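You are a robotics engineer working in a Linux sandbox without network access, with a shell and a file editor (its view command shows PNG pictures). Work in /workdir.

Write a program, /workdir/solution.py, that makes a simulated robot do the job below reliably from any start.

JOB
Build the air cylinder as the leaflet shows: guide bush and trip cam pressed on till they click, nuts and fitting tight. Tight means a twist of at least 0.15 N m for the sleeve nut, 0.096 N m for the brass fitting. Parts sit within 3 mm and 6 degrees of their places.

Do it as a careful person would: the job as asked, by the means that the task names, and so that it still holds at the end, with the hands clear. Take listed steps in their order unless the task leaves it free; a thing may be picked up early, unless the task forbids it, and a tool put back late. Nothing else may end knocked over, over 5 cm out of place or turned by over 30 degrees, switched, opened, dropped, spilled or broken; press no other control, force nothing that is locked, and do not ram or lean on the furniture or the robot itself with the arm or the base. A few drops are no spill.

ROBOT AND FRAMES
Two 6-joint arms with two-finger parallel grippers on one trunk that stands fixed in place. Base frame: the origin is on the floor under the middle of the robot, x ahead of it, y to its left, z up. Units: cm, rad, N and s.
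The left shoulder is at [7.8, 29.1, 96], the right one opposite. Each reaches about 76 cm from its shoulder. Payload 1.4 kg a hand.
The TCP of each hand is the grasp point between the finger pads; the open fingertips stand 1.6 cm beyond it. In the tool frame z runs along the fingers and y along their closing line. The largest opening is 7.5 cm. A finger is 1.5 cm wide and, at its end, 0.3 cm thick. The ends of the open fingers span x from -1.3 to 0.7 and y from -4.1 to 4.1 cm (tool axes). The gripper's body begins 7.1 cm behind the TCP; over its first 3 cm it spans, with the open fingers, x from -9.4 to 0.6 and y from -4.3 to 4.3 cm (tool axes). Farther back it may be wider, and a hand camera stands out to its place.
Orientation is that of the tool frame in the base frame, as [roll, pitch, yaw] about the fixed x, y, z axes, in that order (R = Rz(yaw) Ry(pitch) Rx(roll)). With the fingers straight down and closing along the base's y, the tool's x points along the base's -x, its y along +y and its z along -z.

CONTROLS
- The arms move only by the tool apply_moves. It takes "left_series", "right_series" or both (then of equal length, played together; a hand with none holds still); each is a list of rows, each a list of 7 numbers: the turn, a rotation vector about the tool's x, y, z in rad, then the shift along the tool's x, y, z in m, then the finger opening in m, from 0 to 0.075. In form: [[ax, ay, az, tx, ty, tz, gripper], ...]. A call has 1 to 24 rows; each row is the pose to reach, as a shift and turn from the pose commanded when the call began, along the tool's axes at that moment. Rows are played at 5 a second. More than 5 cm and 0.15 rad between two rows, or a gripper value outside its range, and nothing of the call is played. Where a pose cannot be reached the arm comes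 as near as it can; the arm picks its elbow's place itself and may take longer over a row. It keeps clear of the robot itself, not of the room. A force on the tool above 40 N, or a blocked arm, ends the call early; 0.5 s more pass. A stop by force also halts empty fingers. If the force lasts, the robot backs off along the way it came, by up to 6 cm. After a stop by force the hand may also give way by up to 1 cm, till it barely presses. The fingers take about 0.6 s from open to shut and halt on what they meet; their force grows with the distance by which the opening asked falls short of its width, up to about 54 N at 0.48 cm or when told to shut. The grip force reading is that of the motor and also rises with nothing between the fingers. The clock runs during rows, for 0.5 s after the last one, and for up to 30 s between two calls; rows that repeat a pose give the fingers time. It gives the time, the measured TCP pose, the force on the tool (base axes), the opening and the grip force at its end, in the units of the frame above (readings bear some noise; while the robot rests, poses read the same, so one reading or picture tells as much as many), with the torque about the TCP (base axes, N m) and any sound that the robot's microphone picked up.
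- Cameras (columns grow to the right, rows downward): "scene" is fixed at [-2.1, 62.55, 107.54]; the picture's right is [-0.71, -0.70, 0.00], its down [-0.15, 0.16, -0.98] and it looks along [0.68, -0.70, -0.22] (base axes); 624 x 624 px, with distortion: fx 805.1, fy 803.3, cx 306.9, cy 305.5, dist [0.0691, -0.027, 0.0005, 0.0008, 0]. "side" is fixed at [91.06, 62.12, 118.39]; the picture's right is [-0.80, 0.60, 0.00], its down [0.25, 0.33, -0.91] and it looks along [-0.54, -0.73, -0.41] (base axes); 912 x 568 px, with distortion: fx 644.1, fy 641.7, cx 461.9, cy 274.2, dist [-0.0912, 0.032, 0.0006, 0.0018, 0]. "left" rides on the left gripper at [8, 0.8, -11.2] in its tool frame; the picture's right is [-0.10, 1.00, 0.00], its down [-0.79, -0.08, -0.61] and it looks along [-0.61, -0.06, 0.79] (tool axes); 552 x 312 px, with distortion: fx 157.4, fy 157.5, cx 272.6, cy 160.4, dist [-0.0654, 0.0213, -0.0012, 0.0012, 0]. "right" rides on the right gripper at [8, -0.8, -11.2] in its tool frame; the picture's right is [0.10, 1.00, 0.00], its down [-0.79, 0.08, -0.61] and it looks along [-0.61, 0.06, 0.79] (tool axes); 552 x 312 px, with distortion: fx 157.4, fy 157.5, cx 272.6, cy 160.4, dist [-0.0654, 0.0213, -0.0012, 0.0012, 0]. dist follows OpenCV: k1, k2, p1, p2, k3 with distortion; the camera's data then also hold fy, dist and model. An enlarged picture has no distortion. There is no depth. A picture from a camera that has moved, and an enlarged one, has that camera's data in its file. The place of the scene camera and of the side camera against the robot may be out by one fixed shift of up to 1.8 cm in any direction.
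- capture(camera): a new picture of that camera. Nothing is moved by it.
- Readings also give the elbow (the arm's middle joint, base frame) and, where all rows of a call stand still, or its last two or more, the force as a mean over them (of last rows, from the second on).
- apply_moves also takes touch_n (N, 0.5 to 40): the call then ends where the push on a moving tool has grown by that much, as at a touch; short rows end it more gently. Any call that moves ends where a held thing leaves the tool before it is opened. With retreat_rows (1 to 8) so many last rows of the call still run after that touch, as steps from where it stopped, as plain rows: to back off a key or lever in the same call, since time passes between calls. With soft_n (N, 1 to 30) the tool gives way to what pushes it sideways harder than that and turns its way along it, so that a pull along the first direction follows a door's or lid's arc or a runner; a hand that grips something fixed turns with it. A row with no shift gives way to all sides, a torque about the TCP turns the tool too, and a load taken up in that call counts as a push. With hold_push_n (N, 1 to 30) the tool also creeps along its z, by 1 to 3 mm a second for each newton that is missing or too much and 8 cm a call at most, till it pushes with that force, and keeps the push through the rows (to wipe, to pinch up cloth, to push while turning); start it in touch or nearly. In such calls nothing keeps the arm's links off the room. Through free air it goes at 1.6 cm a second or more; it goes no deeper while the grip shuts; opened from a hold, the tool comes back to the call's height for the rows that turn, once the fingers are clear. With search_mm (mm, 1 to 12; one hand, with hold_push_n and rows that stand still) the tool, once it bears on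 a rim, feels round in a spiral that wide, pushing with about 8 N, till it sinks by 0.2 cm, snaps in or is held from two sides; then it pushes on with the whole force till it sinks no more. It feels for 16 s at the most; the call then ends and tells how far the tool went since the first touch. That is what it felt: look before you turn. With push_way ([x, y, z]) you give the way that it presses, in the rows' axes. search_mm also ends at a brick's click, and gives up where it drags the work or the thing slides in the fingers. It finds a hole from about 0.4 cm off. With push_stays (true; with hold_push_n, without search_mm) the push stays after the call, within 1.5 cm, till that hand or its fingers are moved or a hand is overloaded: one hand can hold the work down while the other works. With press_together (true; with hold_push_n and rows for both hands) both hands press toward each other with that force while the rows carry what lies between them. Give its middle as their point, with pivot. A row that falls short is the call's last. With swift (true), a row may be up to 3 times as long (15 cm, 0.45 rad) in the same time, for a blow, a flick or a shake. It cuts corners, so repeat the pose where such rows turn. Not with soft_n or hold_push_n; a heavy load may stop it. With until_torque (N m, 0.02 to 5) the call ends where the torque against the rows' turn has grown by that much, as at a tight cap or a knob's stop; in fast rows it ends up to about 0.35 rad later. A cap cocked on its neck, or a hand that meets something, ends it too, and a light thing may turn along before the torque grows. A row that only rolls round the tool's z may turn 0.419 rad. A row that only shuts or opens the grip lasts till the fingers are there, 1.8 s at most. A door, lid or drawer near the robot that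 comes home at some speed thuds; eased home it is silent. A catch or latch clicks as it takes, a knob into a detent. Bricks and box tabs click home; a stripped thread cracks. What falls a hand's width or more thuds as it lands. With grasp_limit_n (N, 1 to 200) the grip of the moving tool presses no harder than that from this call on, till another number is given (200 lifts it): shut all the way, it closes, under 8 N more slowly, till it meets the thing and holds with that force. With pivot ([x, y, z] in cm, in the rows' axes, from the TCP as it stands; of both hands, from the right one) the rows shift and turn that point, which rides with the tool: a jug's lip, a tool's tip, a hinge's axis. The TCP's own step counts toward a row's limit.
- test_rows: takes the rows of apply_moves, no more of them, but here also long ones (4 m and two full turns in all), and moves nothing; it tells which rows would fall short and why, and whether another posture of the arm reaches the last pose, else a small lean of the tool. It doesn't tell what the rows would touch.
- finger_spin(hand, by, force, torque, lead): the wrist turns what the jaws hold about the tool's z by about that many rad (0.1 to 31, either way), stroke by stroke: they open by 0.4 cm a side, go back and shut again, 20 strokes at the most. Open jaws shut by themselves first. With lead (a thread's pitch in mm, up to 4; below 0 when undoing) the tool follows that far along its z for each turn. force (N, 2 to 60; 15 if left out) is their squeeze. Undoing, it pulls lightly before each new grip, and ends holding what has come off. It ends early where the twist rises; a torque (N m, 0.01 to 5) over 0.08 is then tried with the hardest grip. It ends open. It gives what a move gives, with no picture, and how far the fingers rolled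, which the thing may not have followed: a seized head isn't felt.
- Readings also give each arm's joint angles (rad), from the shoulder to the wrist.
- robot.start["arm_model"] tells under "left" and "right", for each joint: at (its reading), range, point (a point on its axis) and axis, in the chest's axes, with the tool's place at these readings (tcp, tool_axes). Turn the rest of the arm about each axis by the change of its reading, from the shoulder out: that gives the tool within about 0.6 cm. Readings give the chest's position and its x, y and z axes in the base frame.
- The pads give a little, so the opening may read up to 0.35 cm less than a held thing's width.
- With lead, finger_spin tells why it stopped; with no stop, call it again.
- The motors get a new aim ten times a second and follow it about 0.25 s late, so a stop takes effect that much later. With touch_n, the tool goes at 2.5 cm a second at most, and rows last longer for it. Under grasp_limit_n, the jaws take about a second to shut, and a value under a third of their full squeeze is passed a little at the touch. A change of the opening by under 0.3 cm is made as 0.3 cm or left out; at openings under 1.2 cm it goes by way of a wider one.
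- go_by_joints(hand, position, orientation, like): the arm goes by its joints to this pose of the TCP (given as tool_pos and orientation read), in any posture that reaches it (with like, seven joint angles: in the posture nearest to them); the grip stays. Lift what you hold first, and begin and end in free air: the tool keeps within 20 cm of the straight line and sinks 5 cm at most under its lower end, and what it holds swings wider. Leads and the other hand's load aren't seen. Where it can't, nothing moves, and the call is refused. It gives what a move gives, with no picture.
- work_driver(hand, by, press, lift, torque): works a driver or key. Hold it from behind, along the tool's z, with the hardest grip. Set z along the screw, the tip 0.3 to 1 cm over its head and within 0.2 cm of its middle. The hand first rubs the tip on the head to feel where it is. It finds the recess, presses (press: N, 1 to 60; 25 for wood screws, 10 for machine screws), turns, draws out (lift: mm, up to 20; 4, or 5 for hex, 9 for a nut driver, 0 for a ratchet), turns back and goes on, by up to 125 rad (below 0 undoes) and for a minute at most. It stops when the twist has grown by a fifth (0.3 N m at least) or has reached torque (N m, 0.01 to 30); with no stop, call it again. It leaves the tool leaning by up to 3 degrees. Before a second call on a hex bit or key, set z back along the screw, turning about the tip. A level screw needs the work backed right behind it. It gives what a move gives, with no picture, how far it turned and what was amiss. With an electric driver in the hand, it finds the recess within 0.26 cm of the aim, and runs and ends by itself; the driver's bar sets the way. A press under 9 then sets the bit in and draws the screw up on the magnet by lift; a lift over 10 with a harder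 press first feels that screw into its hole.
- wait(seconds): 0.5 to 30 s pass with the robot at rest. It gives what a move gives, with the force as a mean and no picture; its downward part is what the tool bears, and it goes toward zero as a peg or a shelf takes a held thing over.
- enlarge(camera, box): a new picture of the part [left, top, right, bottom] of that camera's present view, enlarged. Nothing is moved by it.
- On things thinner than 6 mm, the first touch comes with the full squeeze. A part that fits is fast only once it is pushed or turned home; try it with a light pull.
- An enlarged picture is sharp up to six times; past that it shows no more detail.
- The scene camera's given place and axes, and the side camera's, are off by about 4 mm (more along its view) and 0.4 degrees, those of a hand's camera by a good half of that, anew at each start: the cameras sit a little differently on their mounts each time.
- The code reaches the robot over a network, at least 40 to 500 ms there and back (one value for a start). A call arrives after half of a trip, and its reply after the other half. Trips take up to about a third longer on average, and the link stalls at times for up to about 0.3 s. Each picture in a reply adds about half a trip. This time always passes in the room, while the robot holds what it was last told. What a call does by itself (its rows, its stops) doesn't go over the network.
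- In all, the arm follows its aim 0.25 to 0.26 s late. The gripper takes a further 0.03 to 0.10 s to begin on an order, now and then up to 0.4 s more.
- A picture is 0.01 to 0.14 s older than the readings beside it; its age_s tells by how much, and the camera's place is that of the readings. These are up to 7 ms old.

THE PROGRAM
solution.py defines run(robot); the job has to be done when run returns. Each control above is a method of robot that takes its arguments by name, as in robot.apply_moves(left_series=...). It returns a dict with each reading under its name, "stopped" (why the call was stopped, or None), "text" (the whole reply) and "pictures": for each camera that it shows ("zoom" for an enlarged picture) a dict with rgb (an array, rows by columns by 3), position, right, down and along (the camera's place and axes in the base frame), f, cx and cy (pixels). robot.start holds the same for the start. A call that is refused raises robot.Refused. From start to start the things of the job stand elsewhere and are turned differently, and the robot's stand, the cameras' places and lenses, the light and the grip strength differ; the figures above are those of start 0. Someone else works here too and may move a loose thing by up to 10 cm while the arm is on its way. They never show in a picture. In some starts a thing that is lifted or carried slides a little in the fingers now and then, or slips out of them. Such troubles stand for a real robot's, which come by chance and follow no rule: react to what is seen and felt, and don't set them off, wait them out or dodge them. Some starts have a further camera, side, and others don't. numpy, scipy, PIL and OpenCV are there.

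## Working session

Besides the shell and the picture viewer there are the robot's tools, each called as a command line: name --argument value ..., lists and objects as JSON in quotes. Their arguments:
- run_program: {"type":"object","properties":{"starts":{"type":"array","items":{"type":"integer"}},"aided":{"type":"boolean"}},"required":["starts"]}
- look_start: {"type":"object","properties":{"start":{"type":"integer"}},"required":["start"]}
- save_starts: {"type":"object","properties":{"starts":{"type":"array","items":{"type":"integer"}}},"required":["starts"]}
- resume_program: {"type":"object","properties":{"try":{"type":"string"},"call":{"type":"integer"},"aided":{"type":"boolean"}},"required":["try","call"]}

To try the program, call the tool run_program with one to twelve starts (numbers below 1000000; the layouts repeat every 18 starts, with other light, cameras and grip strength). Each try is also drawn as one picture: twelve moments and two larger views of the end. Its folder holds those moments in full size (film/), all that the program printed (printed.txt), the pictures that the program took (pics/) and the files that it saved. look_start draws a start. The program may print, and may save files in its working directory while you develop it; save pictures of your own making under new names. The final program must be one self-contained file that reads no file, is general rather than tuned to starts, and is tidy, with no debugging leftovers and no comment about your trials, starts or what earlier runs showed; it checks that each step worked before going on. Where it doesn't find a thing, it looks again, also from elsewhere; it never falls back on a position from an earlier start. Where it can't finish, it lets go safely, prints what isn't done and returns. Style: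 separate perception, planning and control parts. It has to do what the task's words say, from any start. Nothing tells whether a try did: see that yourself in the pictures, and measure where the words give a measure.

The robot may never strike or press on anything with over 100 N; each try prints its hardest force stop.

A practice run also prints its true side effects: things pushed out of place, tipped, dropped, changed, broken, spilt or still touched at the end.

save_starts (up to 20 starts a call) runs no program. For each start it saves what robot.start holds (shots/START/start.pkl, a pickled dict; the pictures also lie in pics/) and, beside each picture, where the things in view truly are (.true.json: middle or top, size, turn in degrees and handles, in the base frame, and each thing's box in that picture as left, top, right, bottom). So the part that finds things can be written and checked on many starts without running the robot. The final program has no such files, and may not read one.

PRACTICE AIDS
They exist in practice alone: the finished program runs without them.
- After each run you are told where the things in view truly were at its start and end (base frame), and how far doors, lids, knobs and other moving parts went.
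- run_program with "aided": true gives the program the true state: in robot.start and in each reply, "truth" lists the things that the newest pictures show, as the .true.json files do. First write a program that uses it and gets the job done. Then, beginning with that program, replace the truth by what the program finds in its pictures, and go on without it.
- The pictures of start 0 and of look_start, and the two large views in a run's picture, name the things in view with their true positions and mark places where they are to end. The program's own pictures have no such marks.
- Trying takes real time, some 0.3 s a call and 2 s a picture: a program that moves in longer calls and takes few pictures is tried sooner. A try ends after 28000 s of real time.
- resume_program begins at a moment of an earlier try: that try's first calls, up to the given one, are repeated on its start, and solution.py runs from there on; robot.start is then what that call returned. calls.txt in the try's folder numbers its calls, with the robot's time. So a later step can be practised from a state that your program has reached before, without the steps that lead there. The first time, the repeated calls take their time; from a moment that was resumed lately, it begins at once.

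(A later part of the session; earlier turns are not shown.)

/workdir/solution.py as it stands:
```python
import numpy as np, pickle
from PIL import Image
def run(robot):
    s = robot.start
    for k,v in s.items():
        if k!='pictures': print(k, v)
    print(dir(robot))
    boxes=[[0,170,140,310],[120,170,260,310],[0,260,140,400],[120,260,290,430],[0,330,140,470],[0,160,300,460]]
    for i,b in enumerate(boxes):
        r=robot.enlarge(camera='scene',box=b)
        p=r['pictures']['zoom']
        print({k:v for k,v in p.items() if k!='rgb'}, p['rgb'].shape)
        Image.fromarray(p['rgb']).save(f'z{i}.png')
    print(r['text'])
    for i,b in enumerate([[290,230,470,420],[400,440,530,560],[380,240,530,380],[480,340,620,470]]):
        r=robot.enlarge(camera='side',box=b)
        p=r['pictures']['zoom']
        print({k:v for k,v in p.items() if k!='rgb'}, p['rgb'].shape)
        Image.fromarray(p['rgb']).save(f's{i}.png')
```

View /tmp/a.png

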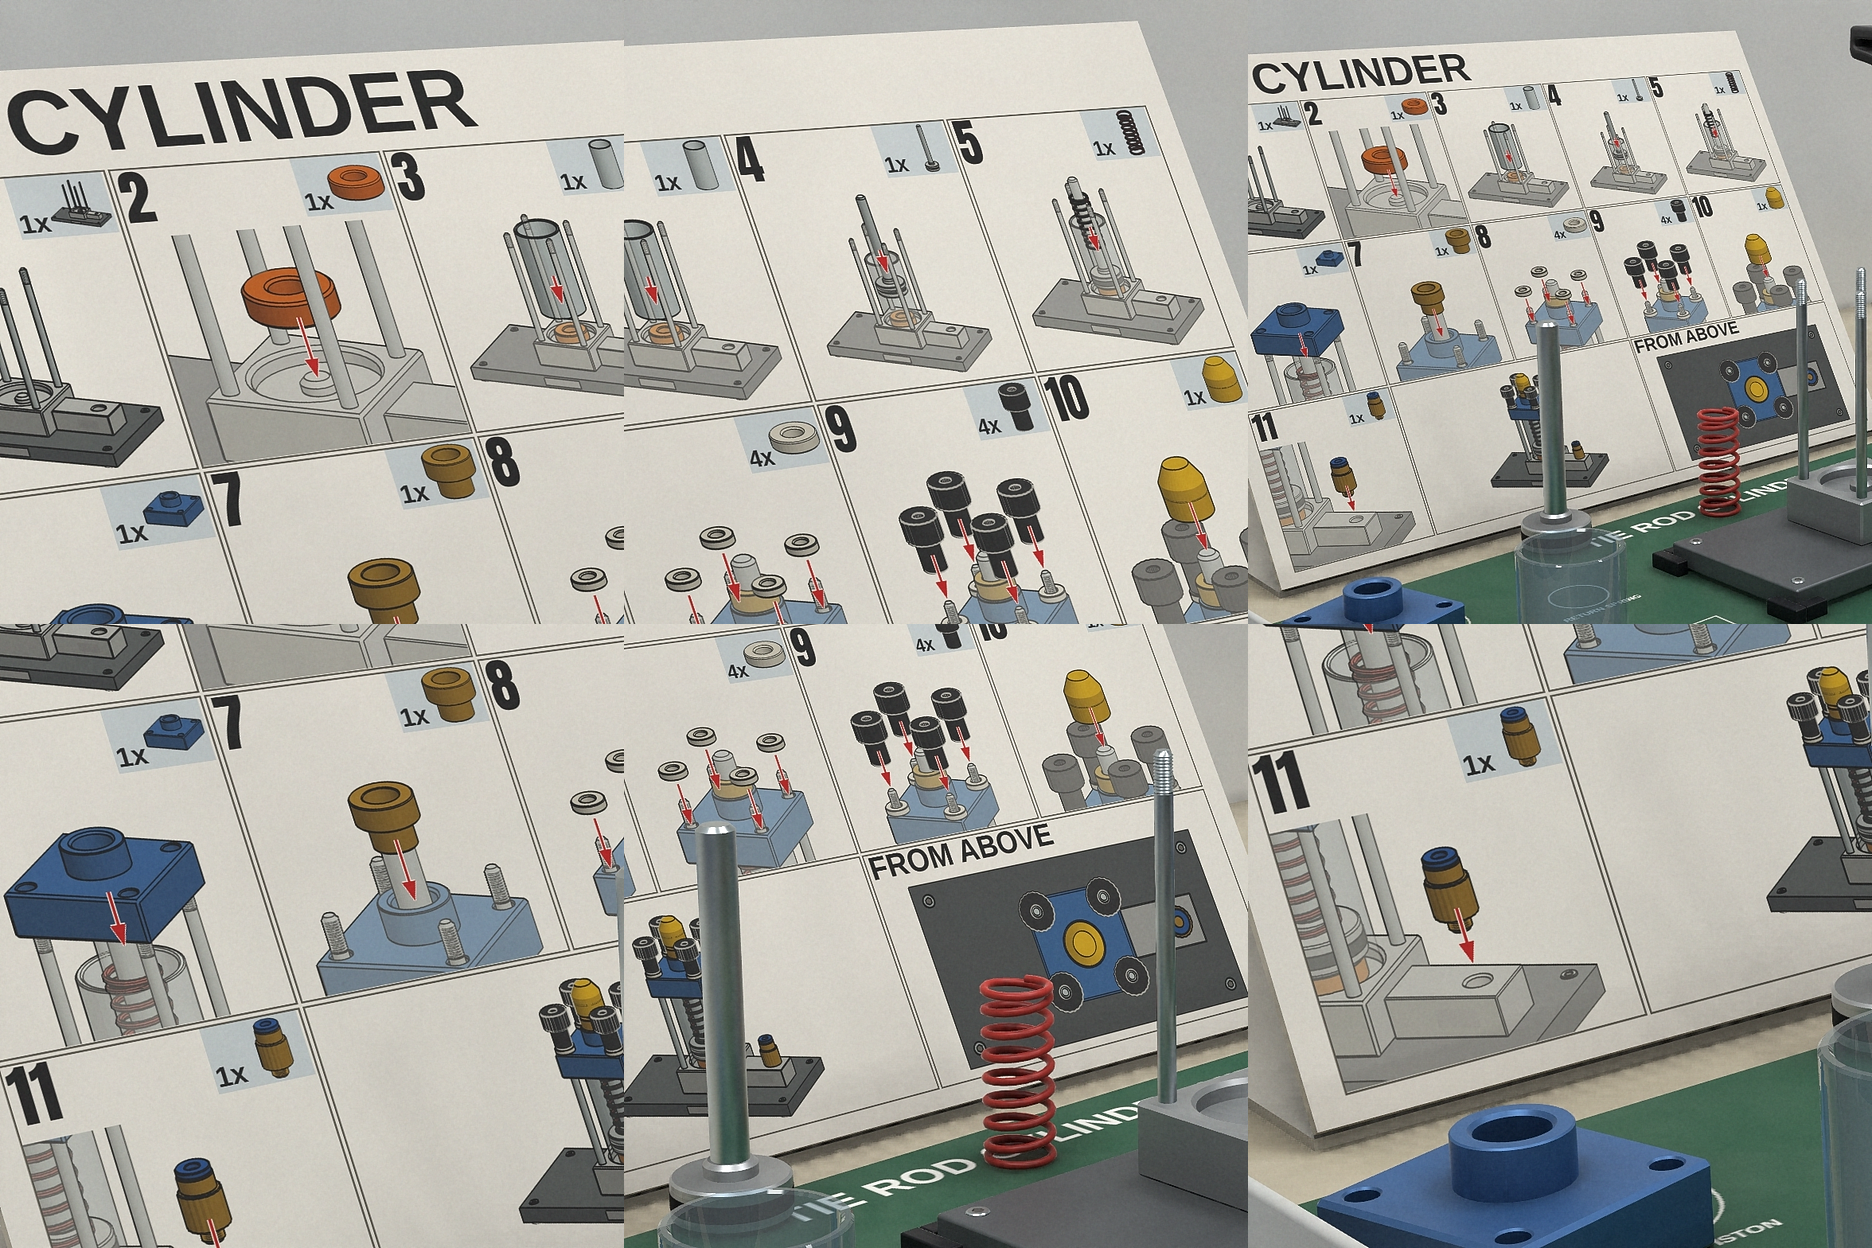

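View /tmp/b.png

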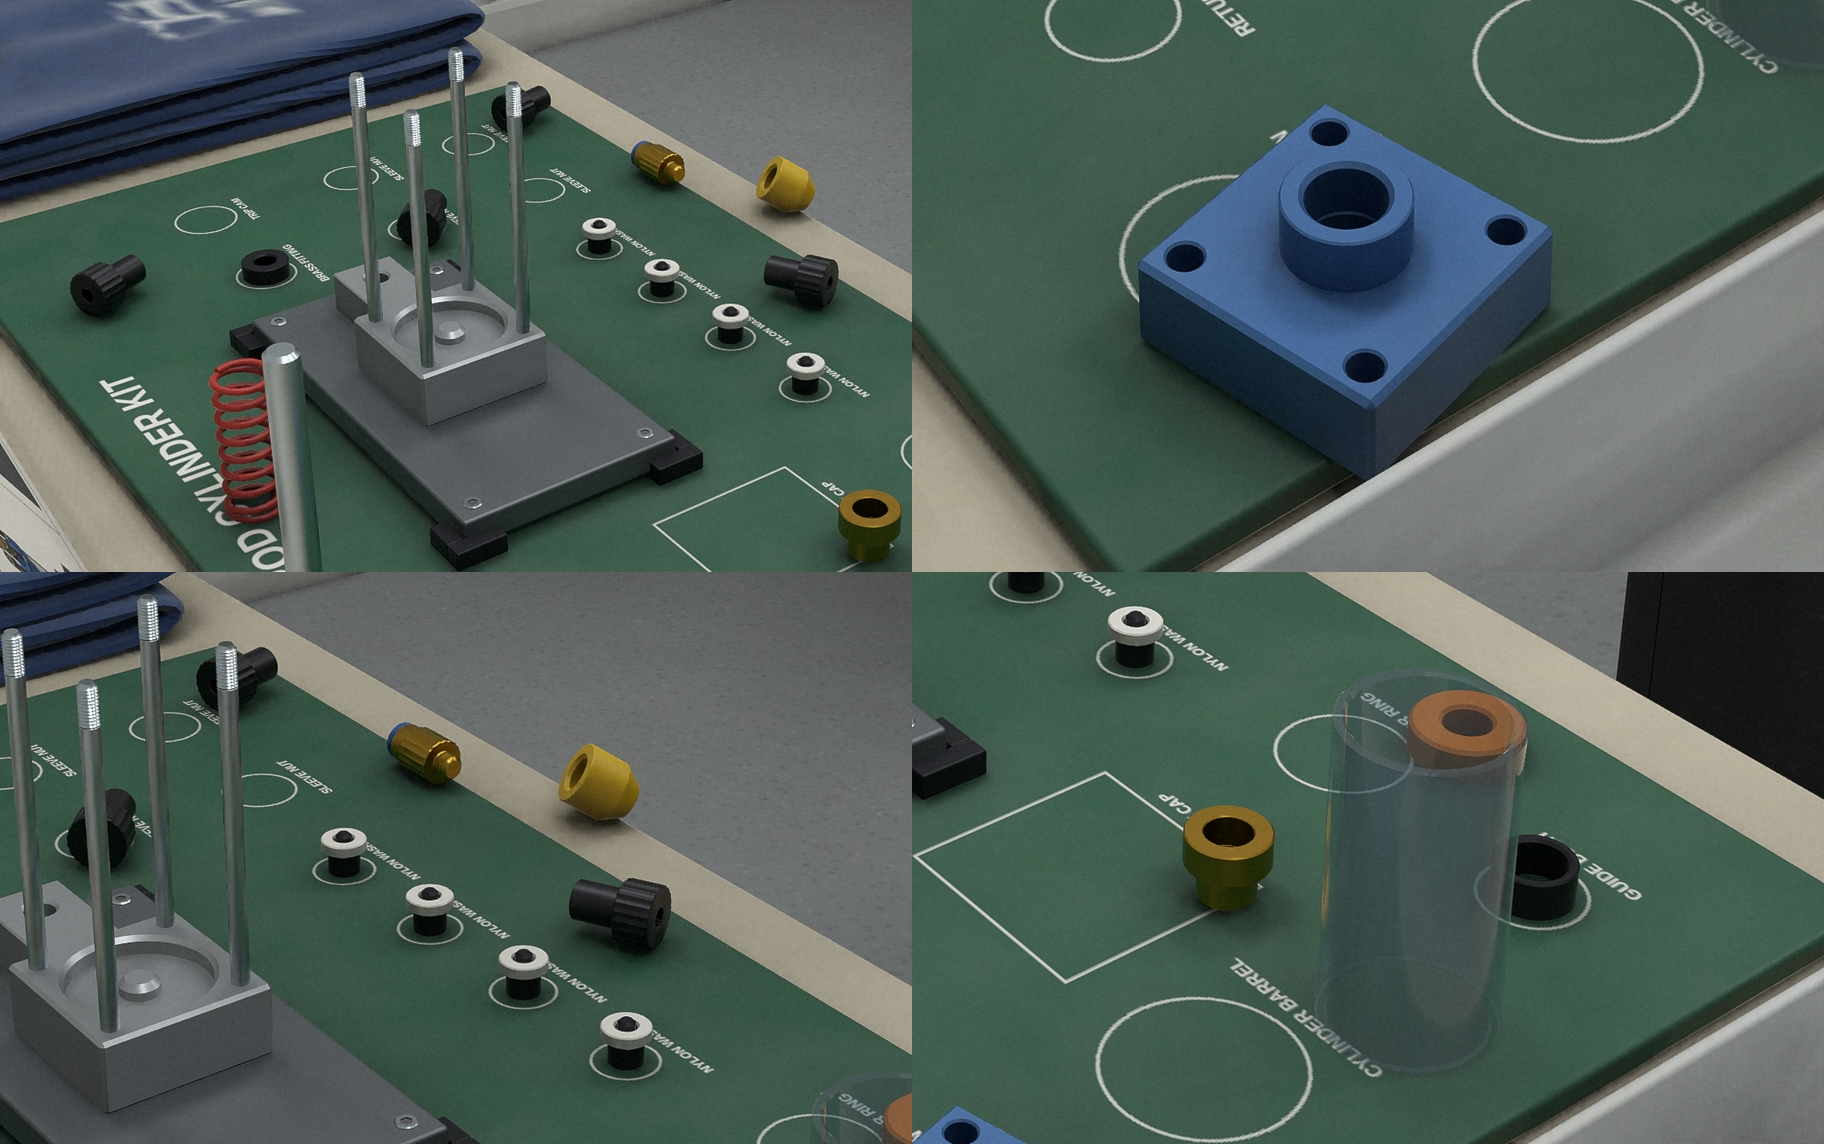

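```bash
cd /workdir && cat > /tmp/ls.py <<'EOF'
import pickle, json, glob, numpy as np
from PIL import Image
for s in range(18):
    st=pickle.load(open(f'shots/{s}/start.pkl','rb'))
    T={}
    for c in st['pictures']:
        for t in json.load(open(f'shots/{s}/pics/000_{c}.true.json'))['things']:
            T[(t['name'],tuple(t['centre']))]=t
    print('start',s, {c:(p['rgb'].shape[:2],round(p['f'])) for c,p in st['pictures'].items()}, 'chest',st['chest position'])
    print('   scene',st['pictures']['scene']['position'], st['pictures']['scene']['along'], 'side', st['pictures'].get('side',{}).get('position'))
    print('   '+'; '.join(f"{t['name'].split()[-1]} {t['centre'][0]:.0f},{t['centre'][1]:.0f},{t['centre'][2]:.1f} t{t['tilt']}"+(f" y{t['yaw']:.0f}" if t['tilt'] or 'cap' in t['name'] else '') for t in sorted(T.values(),key=lambda t:t['name'])))
EOF
python3 /tmp/ls.py
```

```text
start 0 {'scene': ((624, 624), 805), 'right': ((312, 552), 157), 'left': ((312, 552), 157), 'side': ((568, 912), 644)} chest [-0.0, 0.01, 96.01]
   scene [ -2.1   62.55 107.54] [ 0.6836 -0.6965 -0.218 ] side [ 91.06  62.12 118.39]
   fitting 40,-11,75.7 t90 y-85; ring 42,18,75.3 t0; barrel 52,25,79.0 t0; cap 65,26,76.4 t0 y15; bush 52,19,75.7 t0; washer 47,9,75.9 t0; washer 47,4,75.9 t0; washer 47,-2,75.9 t0; washer 47,-7,75.9 t0; spring 69,3,77.8 t0; piston 71,12,81.0 t0; nut 53,-13,75.9 t90 y-133; nut 42,3,75.9 t90 y-62; nut 67,-16,75.9 t90 y-155; nut 42,-22,75.9 t90 y-164; cam 36,-6,75.2 t123 y131
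start 1 {'scene': ((624, 624), 842), 'right': ((312, 552), 157), 'left': ((312, 552), 157), 'side': ((568, 912), 716)} chest [0.01, 0.01, 96.01]
   scene [ 46.9  -95.56 162.26] [-0.0914  0.7642 -0.6385] side [  2.06  73.76 115.6 ]
   fitting 48,-17,75.7 t90 y59; ring 19,14,75.2 t30 y26; barrel 38,11,79.0 t0; cap 19,22,76.2 t12 y-102; bush 47,21,75.7 t0; washer 27,4,75.9 t0; washer 27,-1,75.9 t0; washer 27,-7,75.9 t0; washer 27,-12,75.9 t0; spring 51,3,77.8 t0; piston 48,-10,81.0 t0; nut 18,-2,75.1 t90 y99; nut 38,-18,75.9 t90 y34; nut 27,-18,75.9 t90 y97; nut 48,-29,75.9 t90 y121; cam 18,-13,75.5 t21 y-163
start 2 {'scene': ((624, 624), 842), 'right': ((312, 552), 157), 'left': ((312, 552), 157), 'side': ((568, 912), 716)} chest [0.0, -0.0, 96.0]
   scene [  4.07  77.53 116.29] [ 0.6163 -0.7036 -0.3537] side [-28.63 141.14 138.91]
   fitting 64,-3,75.7 t90 y-2; ring 37,15,75.3 t0; barrel 73,34,76.2 t90 y99; cap 49,21,76.4 t0 y-90; bush 35,23,75.7 t0; washer 42,14,75.9 t0; washer 42,9,75.9 t0; washer 42,3,75.9 t0; washer 42,-2,75.9 t0; spring 63,24,77.8 t0; piston 44,31,81.0 t0; nut 48,-13,75.9 t90 y-77; nut 38,7,75.9 t90 y-88; nut 67,13,75.9 t90 y-68; nut 46,0,75.9 t90 y77; cam 44,-5,76.0 t0
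start 3 {'scene': ((624, 624), 595), 'right': ((312, 552), 157), 'left': ((312, 552), 157), 'side': ((568, 912), 716)} chest [-0.0, -0.0, 96.0]
   scene [ 70.65 -33.21 153.79] [-0.4913  0.3524 -0.7965] side [ -4.12  16.54 204.27]
   fitting 23,-20,75.7 t90 y80; ring 21,15,75.3 t0; barrel 51,-1,79.0 t0; cap 36,12,76.4 t0 y-108; bush 22,-2,75.7 t0; washer 27,4,75.9 t0; washer 27,-1,75.9 t0; washer 27,-7,75.9 t0; washer 27,-12,75.9 t0; spring 26,26,77.1 t34 y-170; piston 48,21,81.0 t0; nut 49,-10,75.9 t90 y135; nut 31,-8,75.9 t90 y-18; nut 24,-24,75.9 t90 y-76; nut 18,-29,75.3 t100 y161; cam 36,-27,76.0 t0
start 4 {'scene': ((624, 624), 833), 'right': ((312, 552), 157), 'left': ((312, 552), 157), 'side': ((568, 912), 716)} chest [0.01, -0.01, 96.01]
   scene [ 80.24  77.11 181.44] [-0.3205 -0.5203 -0.7916] side [ -6.55  65.42 127.46]
   fitting 42,-16,75.7 t90 y-49; ring 30,19,75.3 t0; barrel 46,26,79.0 t0; cap 34,27,76.4 t0 y-73; bush 52,31,75.0 t70 y24; washer 37,9,75.9 t0; washer 37,4,75.9 t0; washer 37,-2,75.9 t0; washer 37,-7,75.9 t0; spring 31,4,77.8 t0; piston 71,27,75.3 t97 y95; nut 54,-15,75.9 t90 y97; nut 37,-10,75.9 t90 y28; nut 48,17,75.9 t90 y-26; nut 33,-4,75.9 t90 y-38; cam 61,-4,76.0 t0
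start 5 {'scene': ((624, 624), 842), 'right': ((312, 552), 157), 'left': ((312, 552), 157), 'side': ((568, 912), 716)} chest [0.01, -0.01, 96.01]
   scene [ 65.66  59.37 178.58] [-0.3105 -0.5506 -0.7749] side [  5.66  65.57 114.58]
   fitting 38,2,75.7 t90 y-40; ring 31,-6,75.3 t0; barrel 50,-7,79.0 t0; cap 21,2,76.4 t0 y160; bush 29,10,75.7 t0; washer 27,-6,75.9 t0; washer 27,-11,75.9 t0; washer 27,-17,75.9 t0; washer 27,-22,75.9 t0; spring 22,14,77.8 t0; piston 50,10,81.0 t0; nut 45,-38,75.9 t90 y59; nut 50,-38,75.9 t90 y180; nut 46,-33,75.9 t90 y121; nut 20,-38,75.8 t77 y65; cam 24,-31,76.0 t0
start 6 {'scene': ((624, 624), 842), 'right': ((312, 552), 157), 'left': ((312, 552), 157), 'side': ((568, 912), 716)} chest [-0.01, -0.02, 95.99]
   scene [ 17.78 103.38 152.92] [ 0.2763 -0.8052 -0.5247] side [  6.49 -71.26 116.9 ]
   fitting 46,-4,75.7 t90 y36; ring 34,-6,75.3 t0; barrel 38,26,78.6 t15 y5; cap 47,20,76.4 t0 y-91; bush 64,13,75.7 t0; washer 42,4,75.9 t0; washer 42,-1,75.9 t0; washer 42,-7,75.9 t0; washer 42,-12,75.9 t0; spring 68,23,77.0 t0; piston 62,8,81.0 t0; nut 64,-23,75.9 t90 y-22; nut 47,2,75.9 t90 y92; nut 37,-16,75.9 t90 y14; nut 50,-17,75.9 t90 y-100; cam 35,-21,76.0 t0
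start 7 {'scene': ((624, 624), 842), 'right': ((312, 552), 157), 'left': ((312, 552), 157), 'side': ((568, 912), 715)} chest [0.0, -0.02, 96.0]
   scene [ 71.69  80.82 168.42] [-0.2785 -0.681  -0.6773] side [ 13.68  71.91 126.54]
   fitting 31,-23,75.7 t90 y70; ring 24,-16,75.3 t0; barrel 37,16,79.0 t0; cap 30,6,76.4 t0 y16; bush 51,18,75.7 t0; washer 32,-1,75.9 t0; washer 32,-6,75.9 t0; washer 32,-12,75.9 t0; washer 32,-17,75.9 t0; spring 49,10,77.8 t0; piston 29,23,80.2 t31 y29; nut 34,-30,75.9 t90 y-86; nut 54,-28,75.9 t90 y-125; nut 35,-22,75.9 t90 y-69; nut 52,-19,75.9 t90 y139; cam 53,1,76.0 t0
start 8 {'scene': ((624, 624), 842), 'right': ((312, 552), 157), 'left': ((312, 552), 157), 'side': ((568, 912), 713)} chest [0.01, 0.0, 95.98]
   scene [ -18.25 -122.06  196.11] [ 0.3341  0.6753 -0.6575] side [ 21.91 -91.44 123.81]
   fitting 32,-18,75.7 t90 y-15; ring 58,-8,75.3 t0; barrel 43,12,79.0 t0; cap 45,2,76.4 t0 y123; bush 31,8,75.7 t0; washer 37,-6,75.9 t0; washer 37,-11,75.9 t0; washer 37,-17,75.9 t0; washer 37,-22,75.9 t0; spring 62,6,77.8 t0; piston 72,9,75.3 t97 y-98; nut 30,-30,75.9 t90 y160; nut 34,-39,75.9 t90 y-23; nut 36,-2,75.9 t90 y52; nut 38,-33,75.9 t90 y-88; cam 54,-38,76.0 t0
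start 9 {'scene': ((624, 624), 542), 'right': ((312, 552), 157), 'left': ((312, 552), 157), 'side': ((568, 912), 704)} chest [-0.01, 0.01, 96.03]
   scene [ 68.63  40.38 155.97] [-0.3734 -0.4102 -0.8321] side [ 19.18  72.55 124.82]
   fitting 45,-18,75.7 t90 y-143; ring 51,10,75.3 t0; barrel 60,5,79.0 t0; cap 38,11,76.4 t0 y104; bush 32,18,75.7 t0; washer 37,4,75.9 t0; washer 37,-1,75.9 t0; washer 37,-7,75.9 t0; washer 37,-12,75.9 t0; spring 32,23,77.8 t0; piston 59,-4,81.0 t0; nut 35,-26,75.9 t90 y-114; nut 61,-16,75.9 t90 y88; nut 31,5,75.9 t90 y170; nut 30,-12,75.8 t77 y22; cam 39,-17,76.0 t0
start 10 {'scene': ((624, 624), 754), 'right': ((312, 552), 157), 'left': ((312, 552), 157), 'side': ((568, 912), 712)} chest [-0.01, 0.0, 96.0]
   scene [ 19.09 -53.63 156.59] [ 0.2422  0.5367 -0.8082] side [  1.79  67.35 123.15]
   fitting 53,-18,75.7 t90 y149; ring 26,23,75.3 t0; barrel 48,20,79.0 t0; cap 54,0,76.4 t0 y-88; bush 27,-1,75.7 t0; washer 32,4,75.9 t0; washer 32,-1,75.9 t0; washer 32,-7,75.9 t0; washer 32,-12,75.9 t0; spring 25,18,77.8 t0; piston 55,12,81.0 t0; nut 31,-29,75.9 t90 y-12; nut 26,-10,75.9 t90 y90; nut 44,-21,75.9 t90 y-54; nut 26,-25,75.9 t90 y-157; cam 53,-8,76.0 t0
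start 11 {'scene': ((624, 624), 573), 'right': ((312, 552), 157), 'left': ((312, 552), 157), 'side': ((568, 912), 716)} chest [-0.0, 0.02, 95.99]
   scene [ 80.01  36.9  158.73] [-0.3822 -0.4175 -0.8244] side [  2.2  -72.98 109.69]
   fitting 57,-22,75.7 t90 y146; ring 45,23,75.3 t0; barrel 48,13,79.0 t0; cap 64,0,76.4 t0 y95; bush 61,19,75.7 t0; washer 42,4,75.9 t0; washer 42,-1,75.9 t0; washer 42,-7,75.9 t0; washer 42,-12,75.9 t0; spring 36,16,77.8 t0; piston 60,10,81.0 t0; nut 38,2,75.9 t90 y7; nut 36,-21,75.9 t90 y92; nut 32,-4,75.5 t180 y-150; nut 61,-17,75.9 t90 y0; cam 36,-13,76.0 t0
start 12 {'scene': ((624, 624), 766), 'right': ((312, 552), 157), 'left': ((312, 552), 157), 'side': ((568, 912), 716)} chest [0.0, -0.01, 96.0]
   scene [  9.17  66.06 133.13] [ 0.4306 -0.7414 -0.5146] side [ 17.41 -73.43 115.59]
   fitting 47,7,75.7 t90 y40; ring 36,17,75.3 t0; barrel 49,14,79.0 t0; cap 58,15,76.4 t0 y103; bush 47,-6,75.7 t0; washer 42,9,75.9 t0; washer 42,4,75.9 t0; washer 42,-2,75.9 t0; washer 42,-7,75.9 t0; spring 35,3,77.8 t0; piston 52,25,81.0 t0; nut 58,-13,75.9 t90 y105; nut 57,-18,75.9 t90 y-91; nut 65,-18,75.9 t90 y53; nut 37,-22,75.9 t90 y-110; cam 32,-11,75.2 t90 y-131
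start 13 {'scene': ((624, 624), 591), 'right': ((312, 552), 157), 'left': ((312, 552), 157), 'side': ((568, 912), 716)} chest [-0.01, -0.01, 96.0]
   scene [ 46.85 -73.4  148.86] [ 0.0813  0.6824 -0.7265] side [  -5.34 -114.14  111.05]
   fitting 70,-27,75.7 t90 y-53; ring 42,-12,75.3 t0; barrel 69,-5,79.0 t0; cap 54,1,76.4 t0 y-90; bush 35,10,74.9 t180 y-79; washer 47,-6,75.9 t0; washer 47,-11,75.9 t0; washer 47,-17,75.9 t0; washer 47,-22,75.9 t0; spring 67,-22,77.8 t0; piston 62,7,81.0 t0; nut 45,-3,75.9 t90 y-5; nut 50,-13,75.9 t90 y164; nut 49,-26,75.9 t90 y167; nut 46,-33,75.9 t90 y44; cam 57,-39,76.0 t0
start 14 {'scene': ((624, 624), 607), 'right': ((312, 552), 157), 'left': ((312, 552), 157), 'side': ((568, 912), 718)} chest [-0.01, -0.02, 96.0]
   scene [ 65.03 -60.42 151.39] [-0.2847  0.5437 -0.7895] side [ 30.24  71.13 120.27]
   fitting 27,-27,75.7 t90 y-9; ring 32,15,75.0 t21 y98; barrel 41,16,78.7 t22 y-12; cap 53,10,76.4 t0 y90; bush 47,10,75.7 t0; washer 32,-6,75.9 t0; washer 32,-11,75.9 t0; washer 32,-17,75.9 t0; washer 32,-22,75.9 t0; spring 34,-27,77.8 t0; piston 54,-9,81.0 t0; nut 56,-33,75.9 t90 y-3; nut 48,-27,75.9 t90 y37; nut 36,2,75.9 t90 y37; nut 22,-13,75.2 t67 y-147; cam 41,-28,76.0 t0
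start 15 {'scene': ((624, 624), 804), 'right': ((312, 552), 157), 'left': ((312, 552), 157), 'side': ((568, 912), 686)} chest [-0.0, 0.01, 95.98]
   scene [  1.2  -93.1  154.64] [ 0.2821  0.7729 -0.5683] side [ 51.51 -73.93 119.35]
   fitting 25,9,75.7 t90 y42; ring 28,-14,75.3 t0; barrel 24,20,79.0 t0; cap 34,20,76.4 t0 y-30; bush 44,31,74.9 t180 y68; washer 32,9,75.9 t0; washer 32,4,75.9 t0; washer 32,-2,75.9 t0; washer 32,-7,75.9 t0; spring 35,27,77.8 t0; piston 54,12,81.0 t0; nut 50,-22,75.9 t90 y29; nut 51,-6,75.9 t90 y101; nut 25,-3,75.9 t90 y23; nut 27,-22,75.9 t90 y-178; cam 33,-21,76.0 t0
start 16 {'scene': ((624, 624), 842), 'right': ((312, 552), 157), 'left': ((312, 552), 157), 'side': ((568, 912), 716)} chest [0.01, -0.02, 95.98]
   scene [ 54.61 -76.8  141.43] [-0.0916  0.8084 -0.5815] side [ 20.54  74.3  121.64]
   fitting 44,15,75.7 t90 y46; ring 66,15,75.3 t0; barrel 37,17,79.0 t0; cap 51,16,76.4 t0 y117; bush 35,26,75.7 t0; washer 42,9,75.9 t0; washer 42,4,75.9 t0; washer 42,-2,75.9 t0; washer 42,-7,75.9 t0; spring 44,21,77.8 t0; piston 65,28,81.0 t0; nut 34,-0,75.9 t90 y-116; nut 36,-21,75.9 t90 y134; nut 66,-6,75.9 t90 y36; nut 45,-5,75.9 t90 y81; cam 64,-22,76.0 t0
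start 17 {'scene': ((624, 624), 603), 'right': ((312, 552), 157), 'left': ((312, 552), 157), 'side': ((568, 912), 716)} chest [-0.01, 0.0, 96.02]
   scene [ 11.15  55.85 139.97] [ 0.2272 -0.7755 -0.5891] side [  2.03 -85.89 104.8 ]
   fitting 45,1,75.7 t90 y87; ring 24,-2,75.3 t0; barrel 38,13,79.0 t0; cap 39,1,76.4 t0 y-90; bush 27,-11,75.7 t0; washer 32,-6,75.9 t0; washer 32,-11,75.9 t0; washer 32,-17,75.9 t0; washer 32,-22,75.9 t0; spring 24,-22,77.8 t0; piston 47,7,81.0 t0; nut 56,-17,75.9 t90 y20; nut 24,-18,75.9 t90 y172; nut 30,-27,75.9 t90 y-27; nut 57,-29,75.9 t90 y86; cam 33,-33,76.0 t0
```

```bash
cd /workdir && python3 -c "
import pickle
from PIL import Image, ImageDraw
for k in range(2):
    W=Image.new('RGB',(640*3,480*3))
    for i in range(9):
        s=k*9+i
        st=pickle.load(open(f'shots/{s}/start.pkl','rb'))
        im=Image.fromarray(st['pictures']['scene']['rgb']); im.thumbnail((640,480))
        ImageDraw.Draw(im).text((5,5),str(s),fill=(255,0,0))
        W.paste(im,((i%3)*640,(i//3)*480))
    W.save(f'/tmp/sc{k}.png')
"
```

```text
(no output)
```

View /tmp/sc0.png

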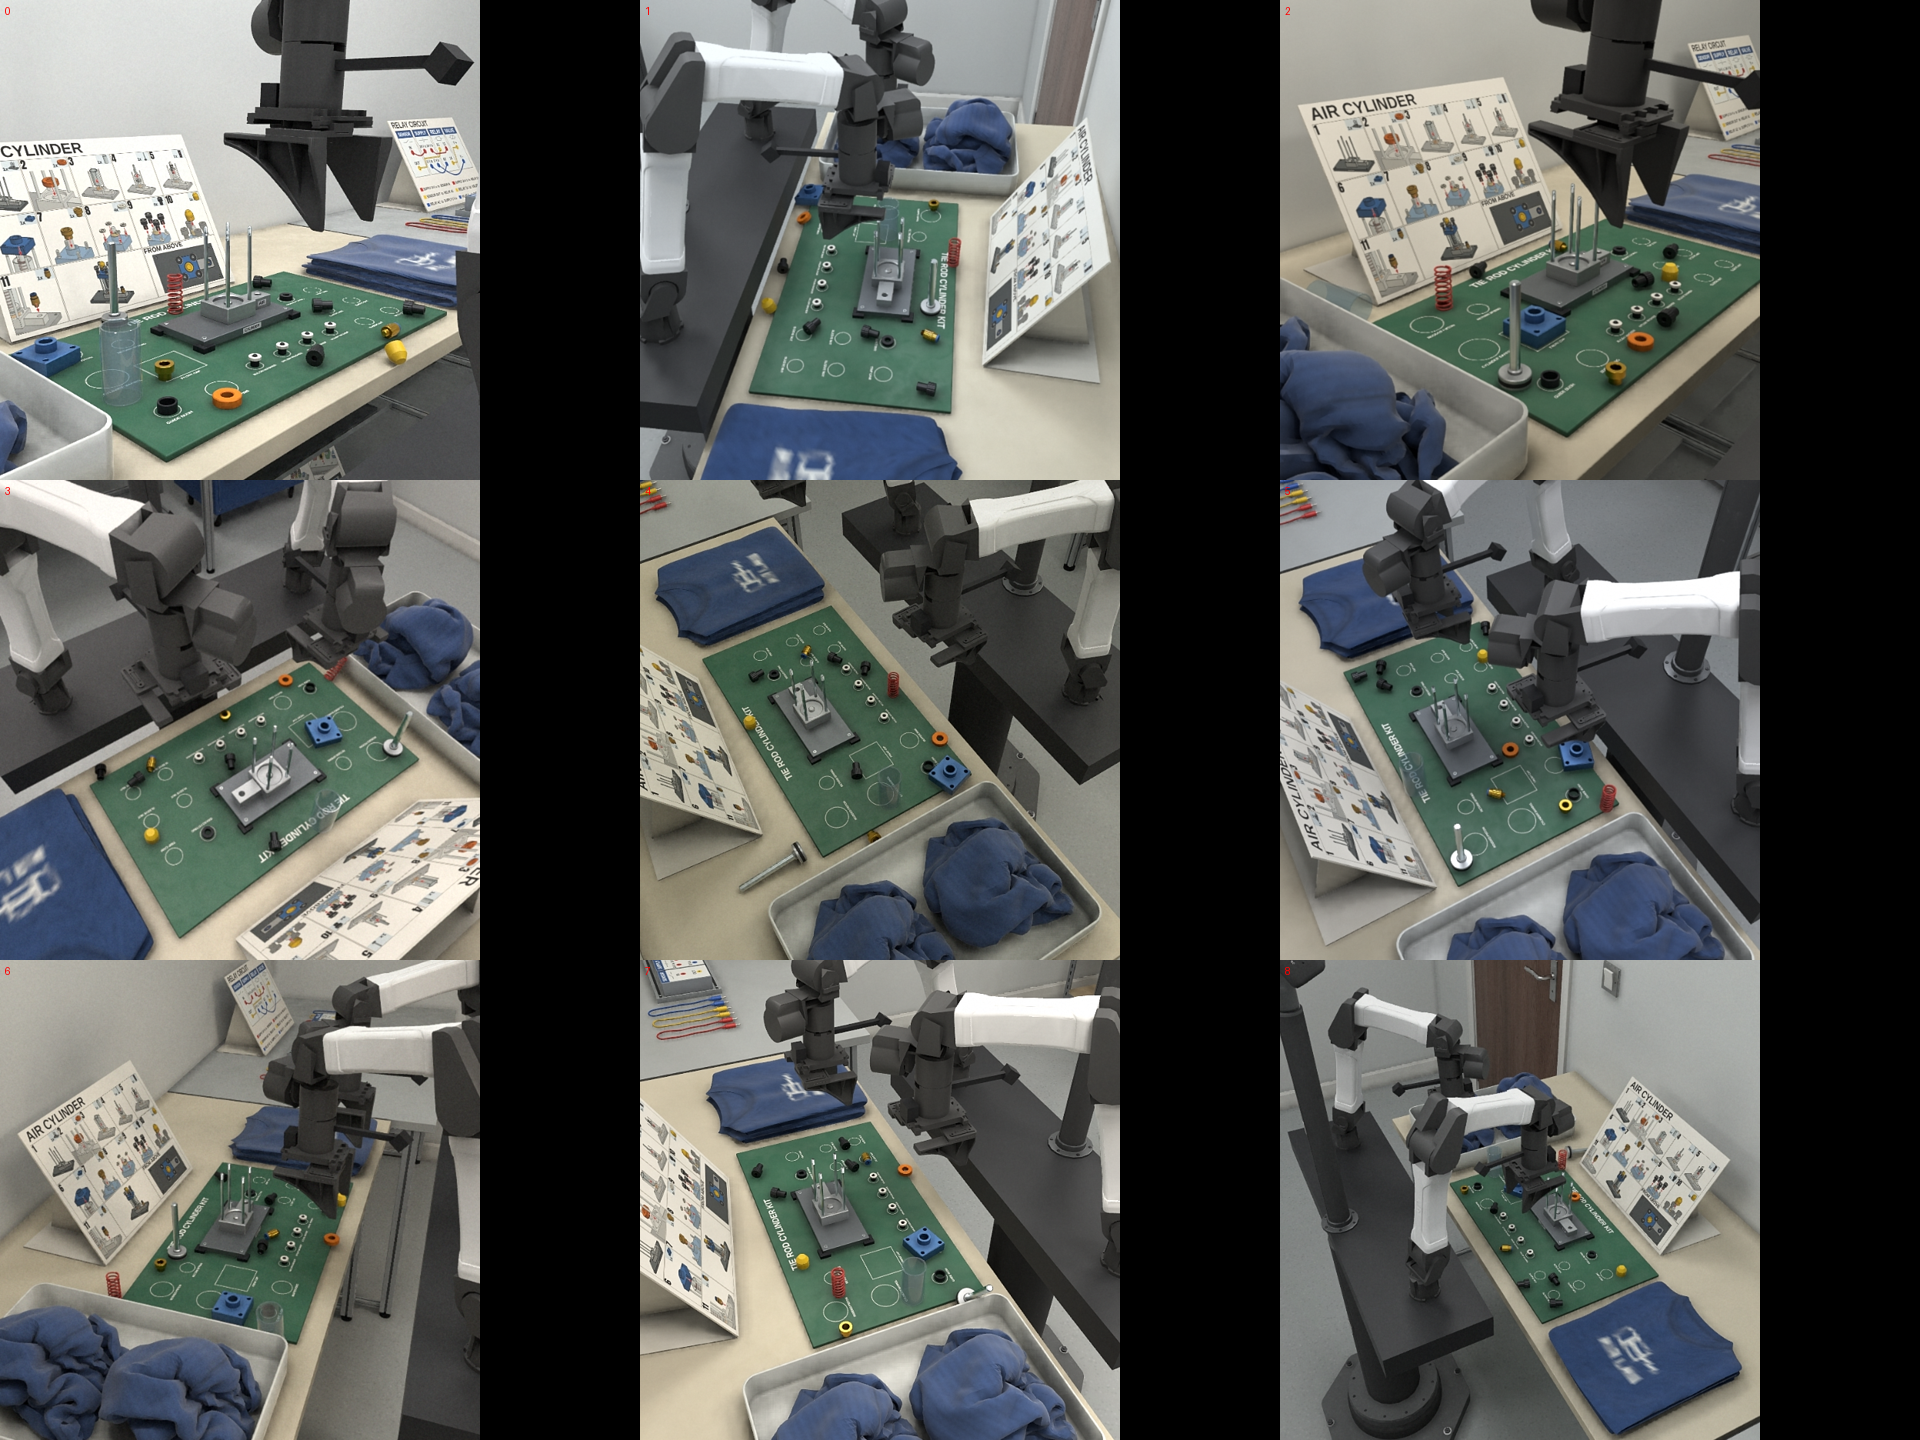

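View /tmp/sc1.png

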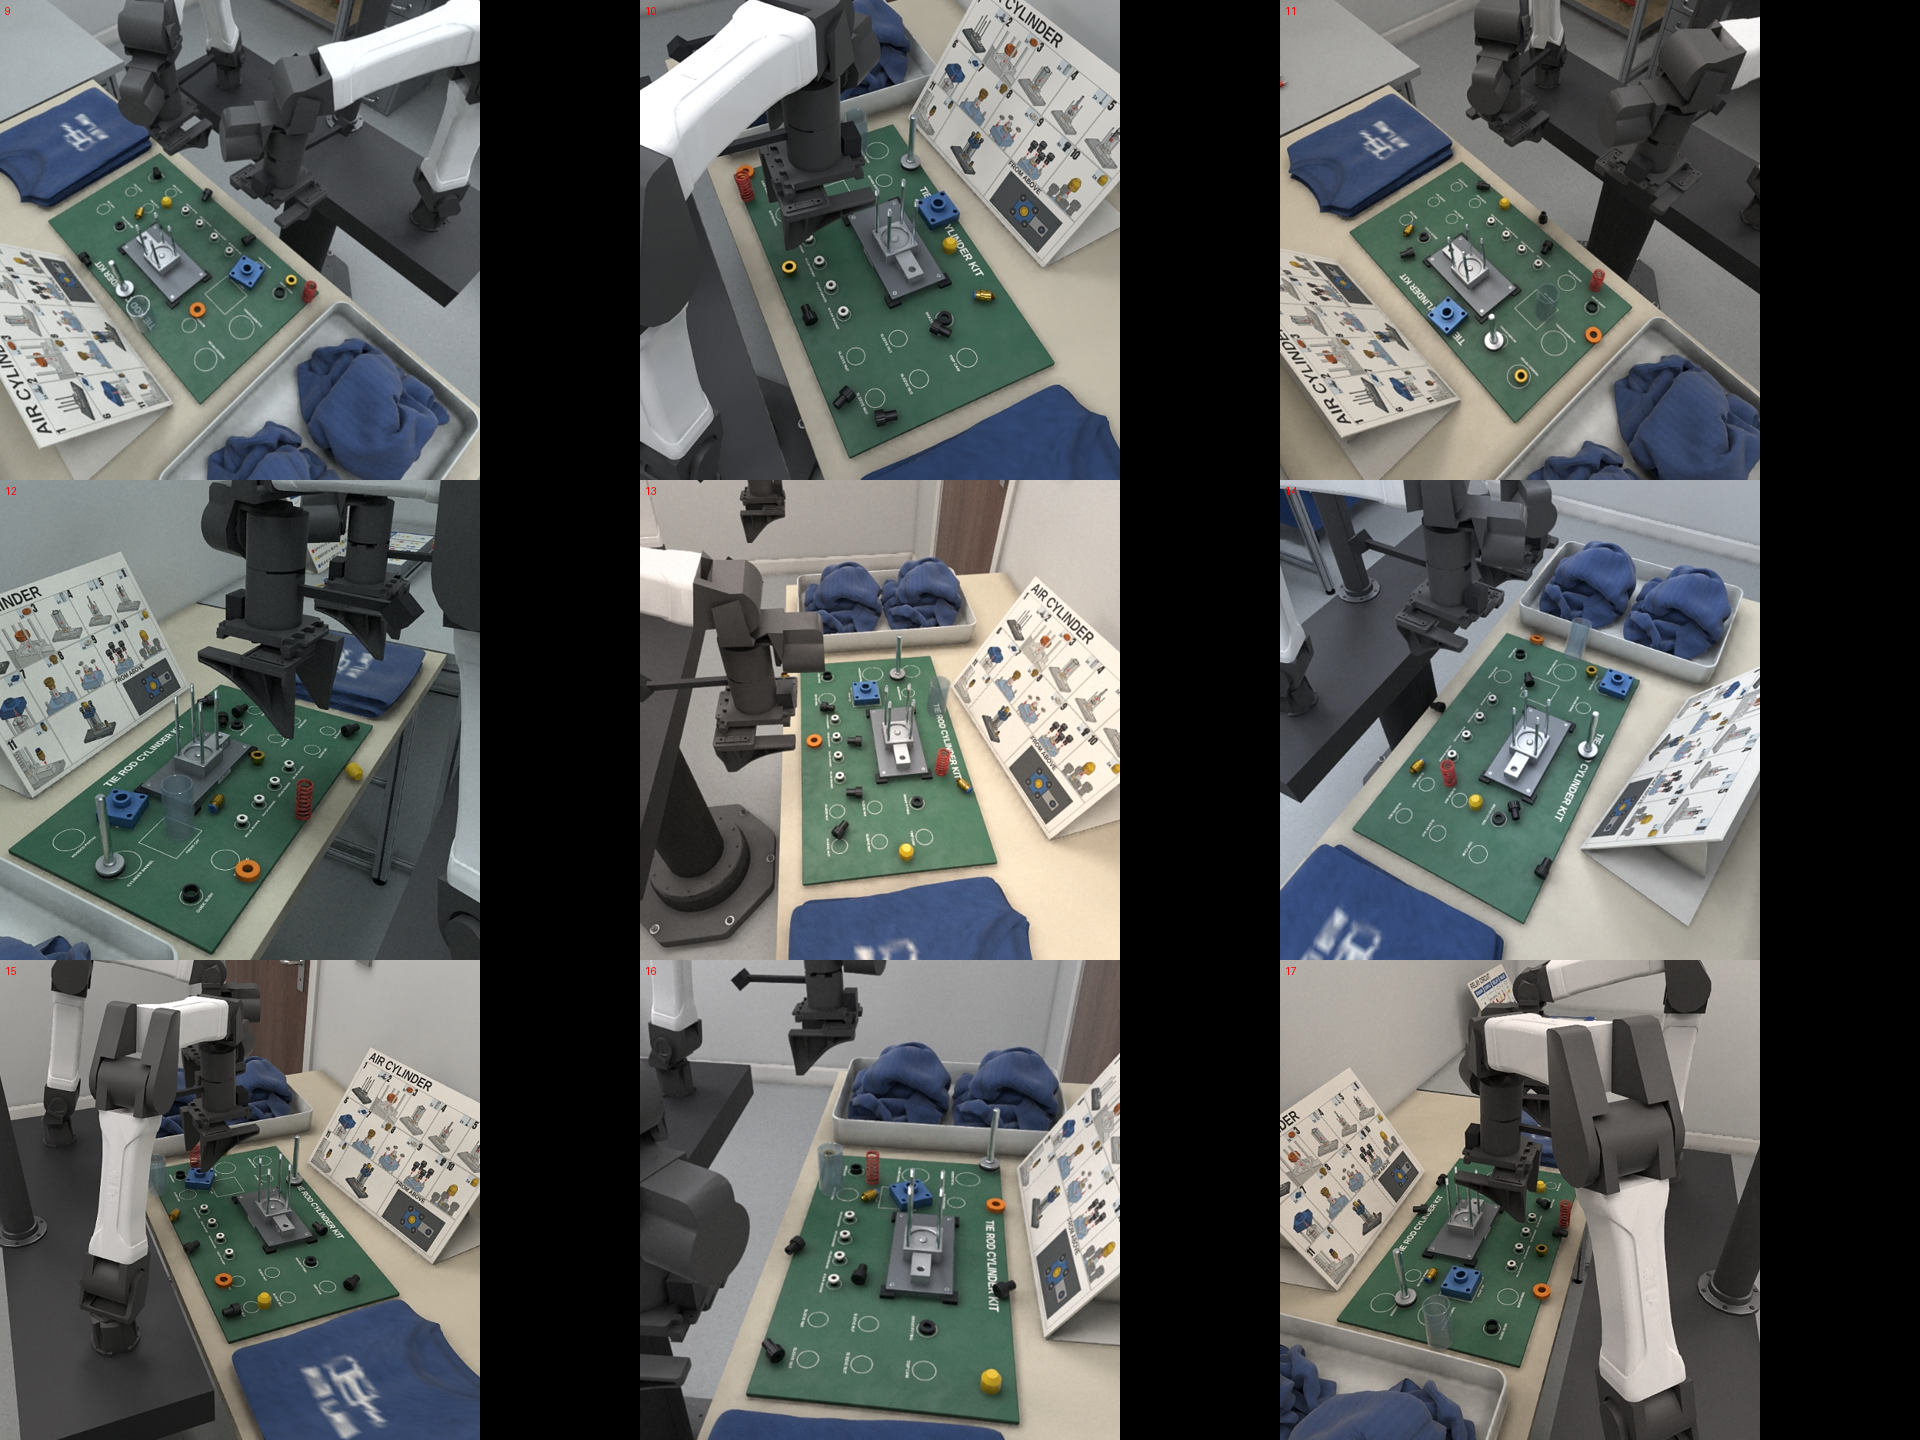

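```bash
cd /workdir && mkdir -p dev && cat > dev/explib.py <<'EOF'
import numpy as np, pickle, time
from scipy.spatial.transform import Rotation as Rot
from PIL import Image
np.set_printoptions(precision=3,suppress=True,linewidth=200)
def pose(r,h):
    T=np.eye(4); T[:3,:3]=Rot.from_euler('xyz',r[h+'_orientation']).as_matrix(); T[:3,3]=r[h+'_tool_pos']; return T
def mk(p,R):
    T=np.eye(4); T[:3,:3]=R; T[:3,3]=p; return T
DOWN=np.diag([-1.,1,-1])
def rz(a): return Rot.from_rotvec([0,0,a]).as_matrix()
def ry(a): return Rot.from_rotvec([0,a,0]).as_matrix()
def rx(a): return Rot.from_rotvec([a,0,0]).as_matrix()
class Arm:
    def __init__(s,robot,h):
        s.robot=robot; s.h=h; s.r=robot.start; s.cmd=pose(robot.start,h); s.g=0.075
    def row(s,T,g=None):
        D=np.linalg.inv(s.cmd)@T
        return [float(x) for x in list(Rot.from_matrix(D[:3,:3]).as_rotvec())+list(D[:3,3]/100)+[s.g if g is None else g]]
    def play(s,Ts,**k):
        s.r=s.robot.apply_moves(**{s.h+'_series':[s.row(T) for T in Ts]},**k); s.cmd=Ts[-1].copy(); return s.r
    def path(s,T,step=3.,astep=0.12):
        rv=Rot.from_matrix(s.cmd[:3,:3].T@T[:3,:3]).as_rotvec(); d=T[:3,3]-s.cmd[:3,3]
        n=max(1,int(np.ceil(max(np.linalg.norm(d)/step,np.linalg.norm(rv)/astep))))
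        return [mk(s.cmd[:3,3]+d*i/n,s.cmd[:3,:3]@Rot.from_rotvec(rv*i/n).as_matrix()) for i in range(1,n+1)]
    def go(s,T,step=3.,astep=0.12,**k):
        Ts=s.path(T,step,astep)
        for i in range(0,len(Ts),24): s.play(Ts[i:i+24],**k)
        return s.r
    def err(s,T=None):
        T=s.cmd if T is None else T
        P=pose(s.r,s.h); return np.r_[P[:3,3]-T[:3,3],np.degrees(Rot.from_matrix(P[:3,:3]@T[:3,:3].T).as_rotvec())]
    @property
    def q(s): return np.array(s.r[s.h+'_joint angles'])
EOF
cat > dev/e1.py <<'EOF'
def run(robot):
    L=Arm(robot,'left'); t0=time.time()
    r=L.go(mk([45,12,96],DOWN)); print(r['text']); print(r.keys(), r['pictures'].keys(), time.time()-t0)
    print(L.err())
    r=robot.capture(camera='left'); print(r['text'], r.keys(), time.time()-t0)
    for b in ([184,100,368,204],[230,134,322,186],[200,80,350,230],[0,0,552,312]):
        try:
            r=robot.enlarge(camera='left',box=b); p=r['pictures']['zoom']; print(r['text'],p['rgb'].shape,p['f'],p['cx'],p['cy'],time.time()-t0)
        except robot.Refused as e: print('refused',e)
    T0=L.cmd.copy()
    for ax in range(3):
        for d in [.1,.2,.3,.4,.6,.8,1.0,.8,.6,.4,.2,0,-.2,-.4,-.2,0]:
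            T=T0.copy(); T[ax,3]+=d
            L.go(T); print(ax,d,L.err(T0),L.q,L.r['left_wrist_force'],L.r['time_s'])
    print(time.time()-t0)
    r=robot.test_rows(left_series=[[0,0,0,0,0,0.01,0.075]]); print(r)
    r=robot.test_rows(left_series=[[0,1.5,0,-0.3,0,0.01,0.075]]); print(r)
    r=robot.wait(seconds=5); print(r['text'],time.time()-t0)
EOF
cat dev/explib.py dev/e1.py > solution.py
```

```text
(no output)
```

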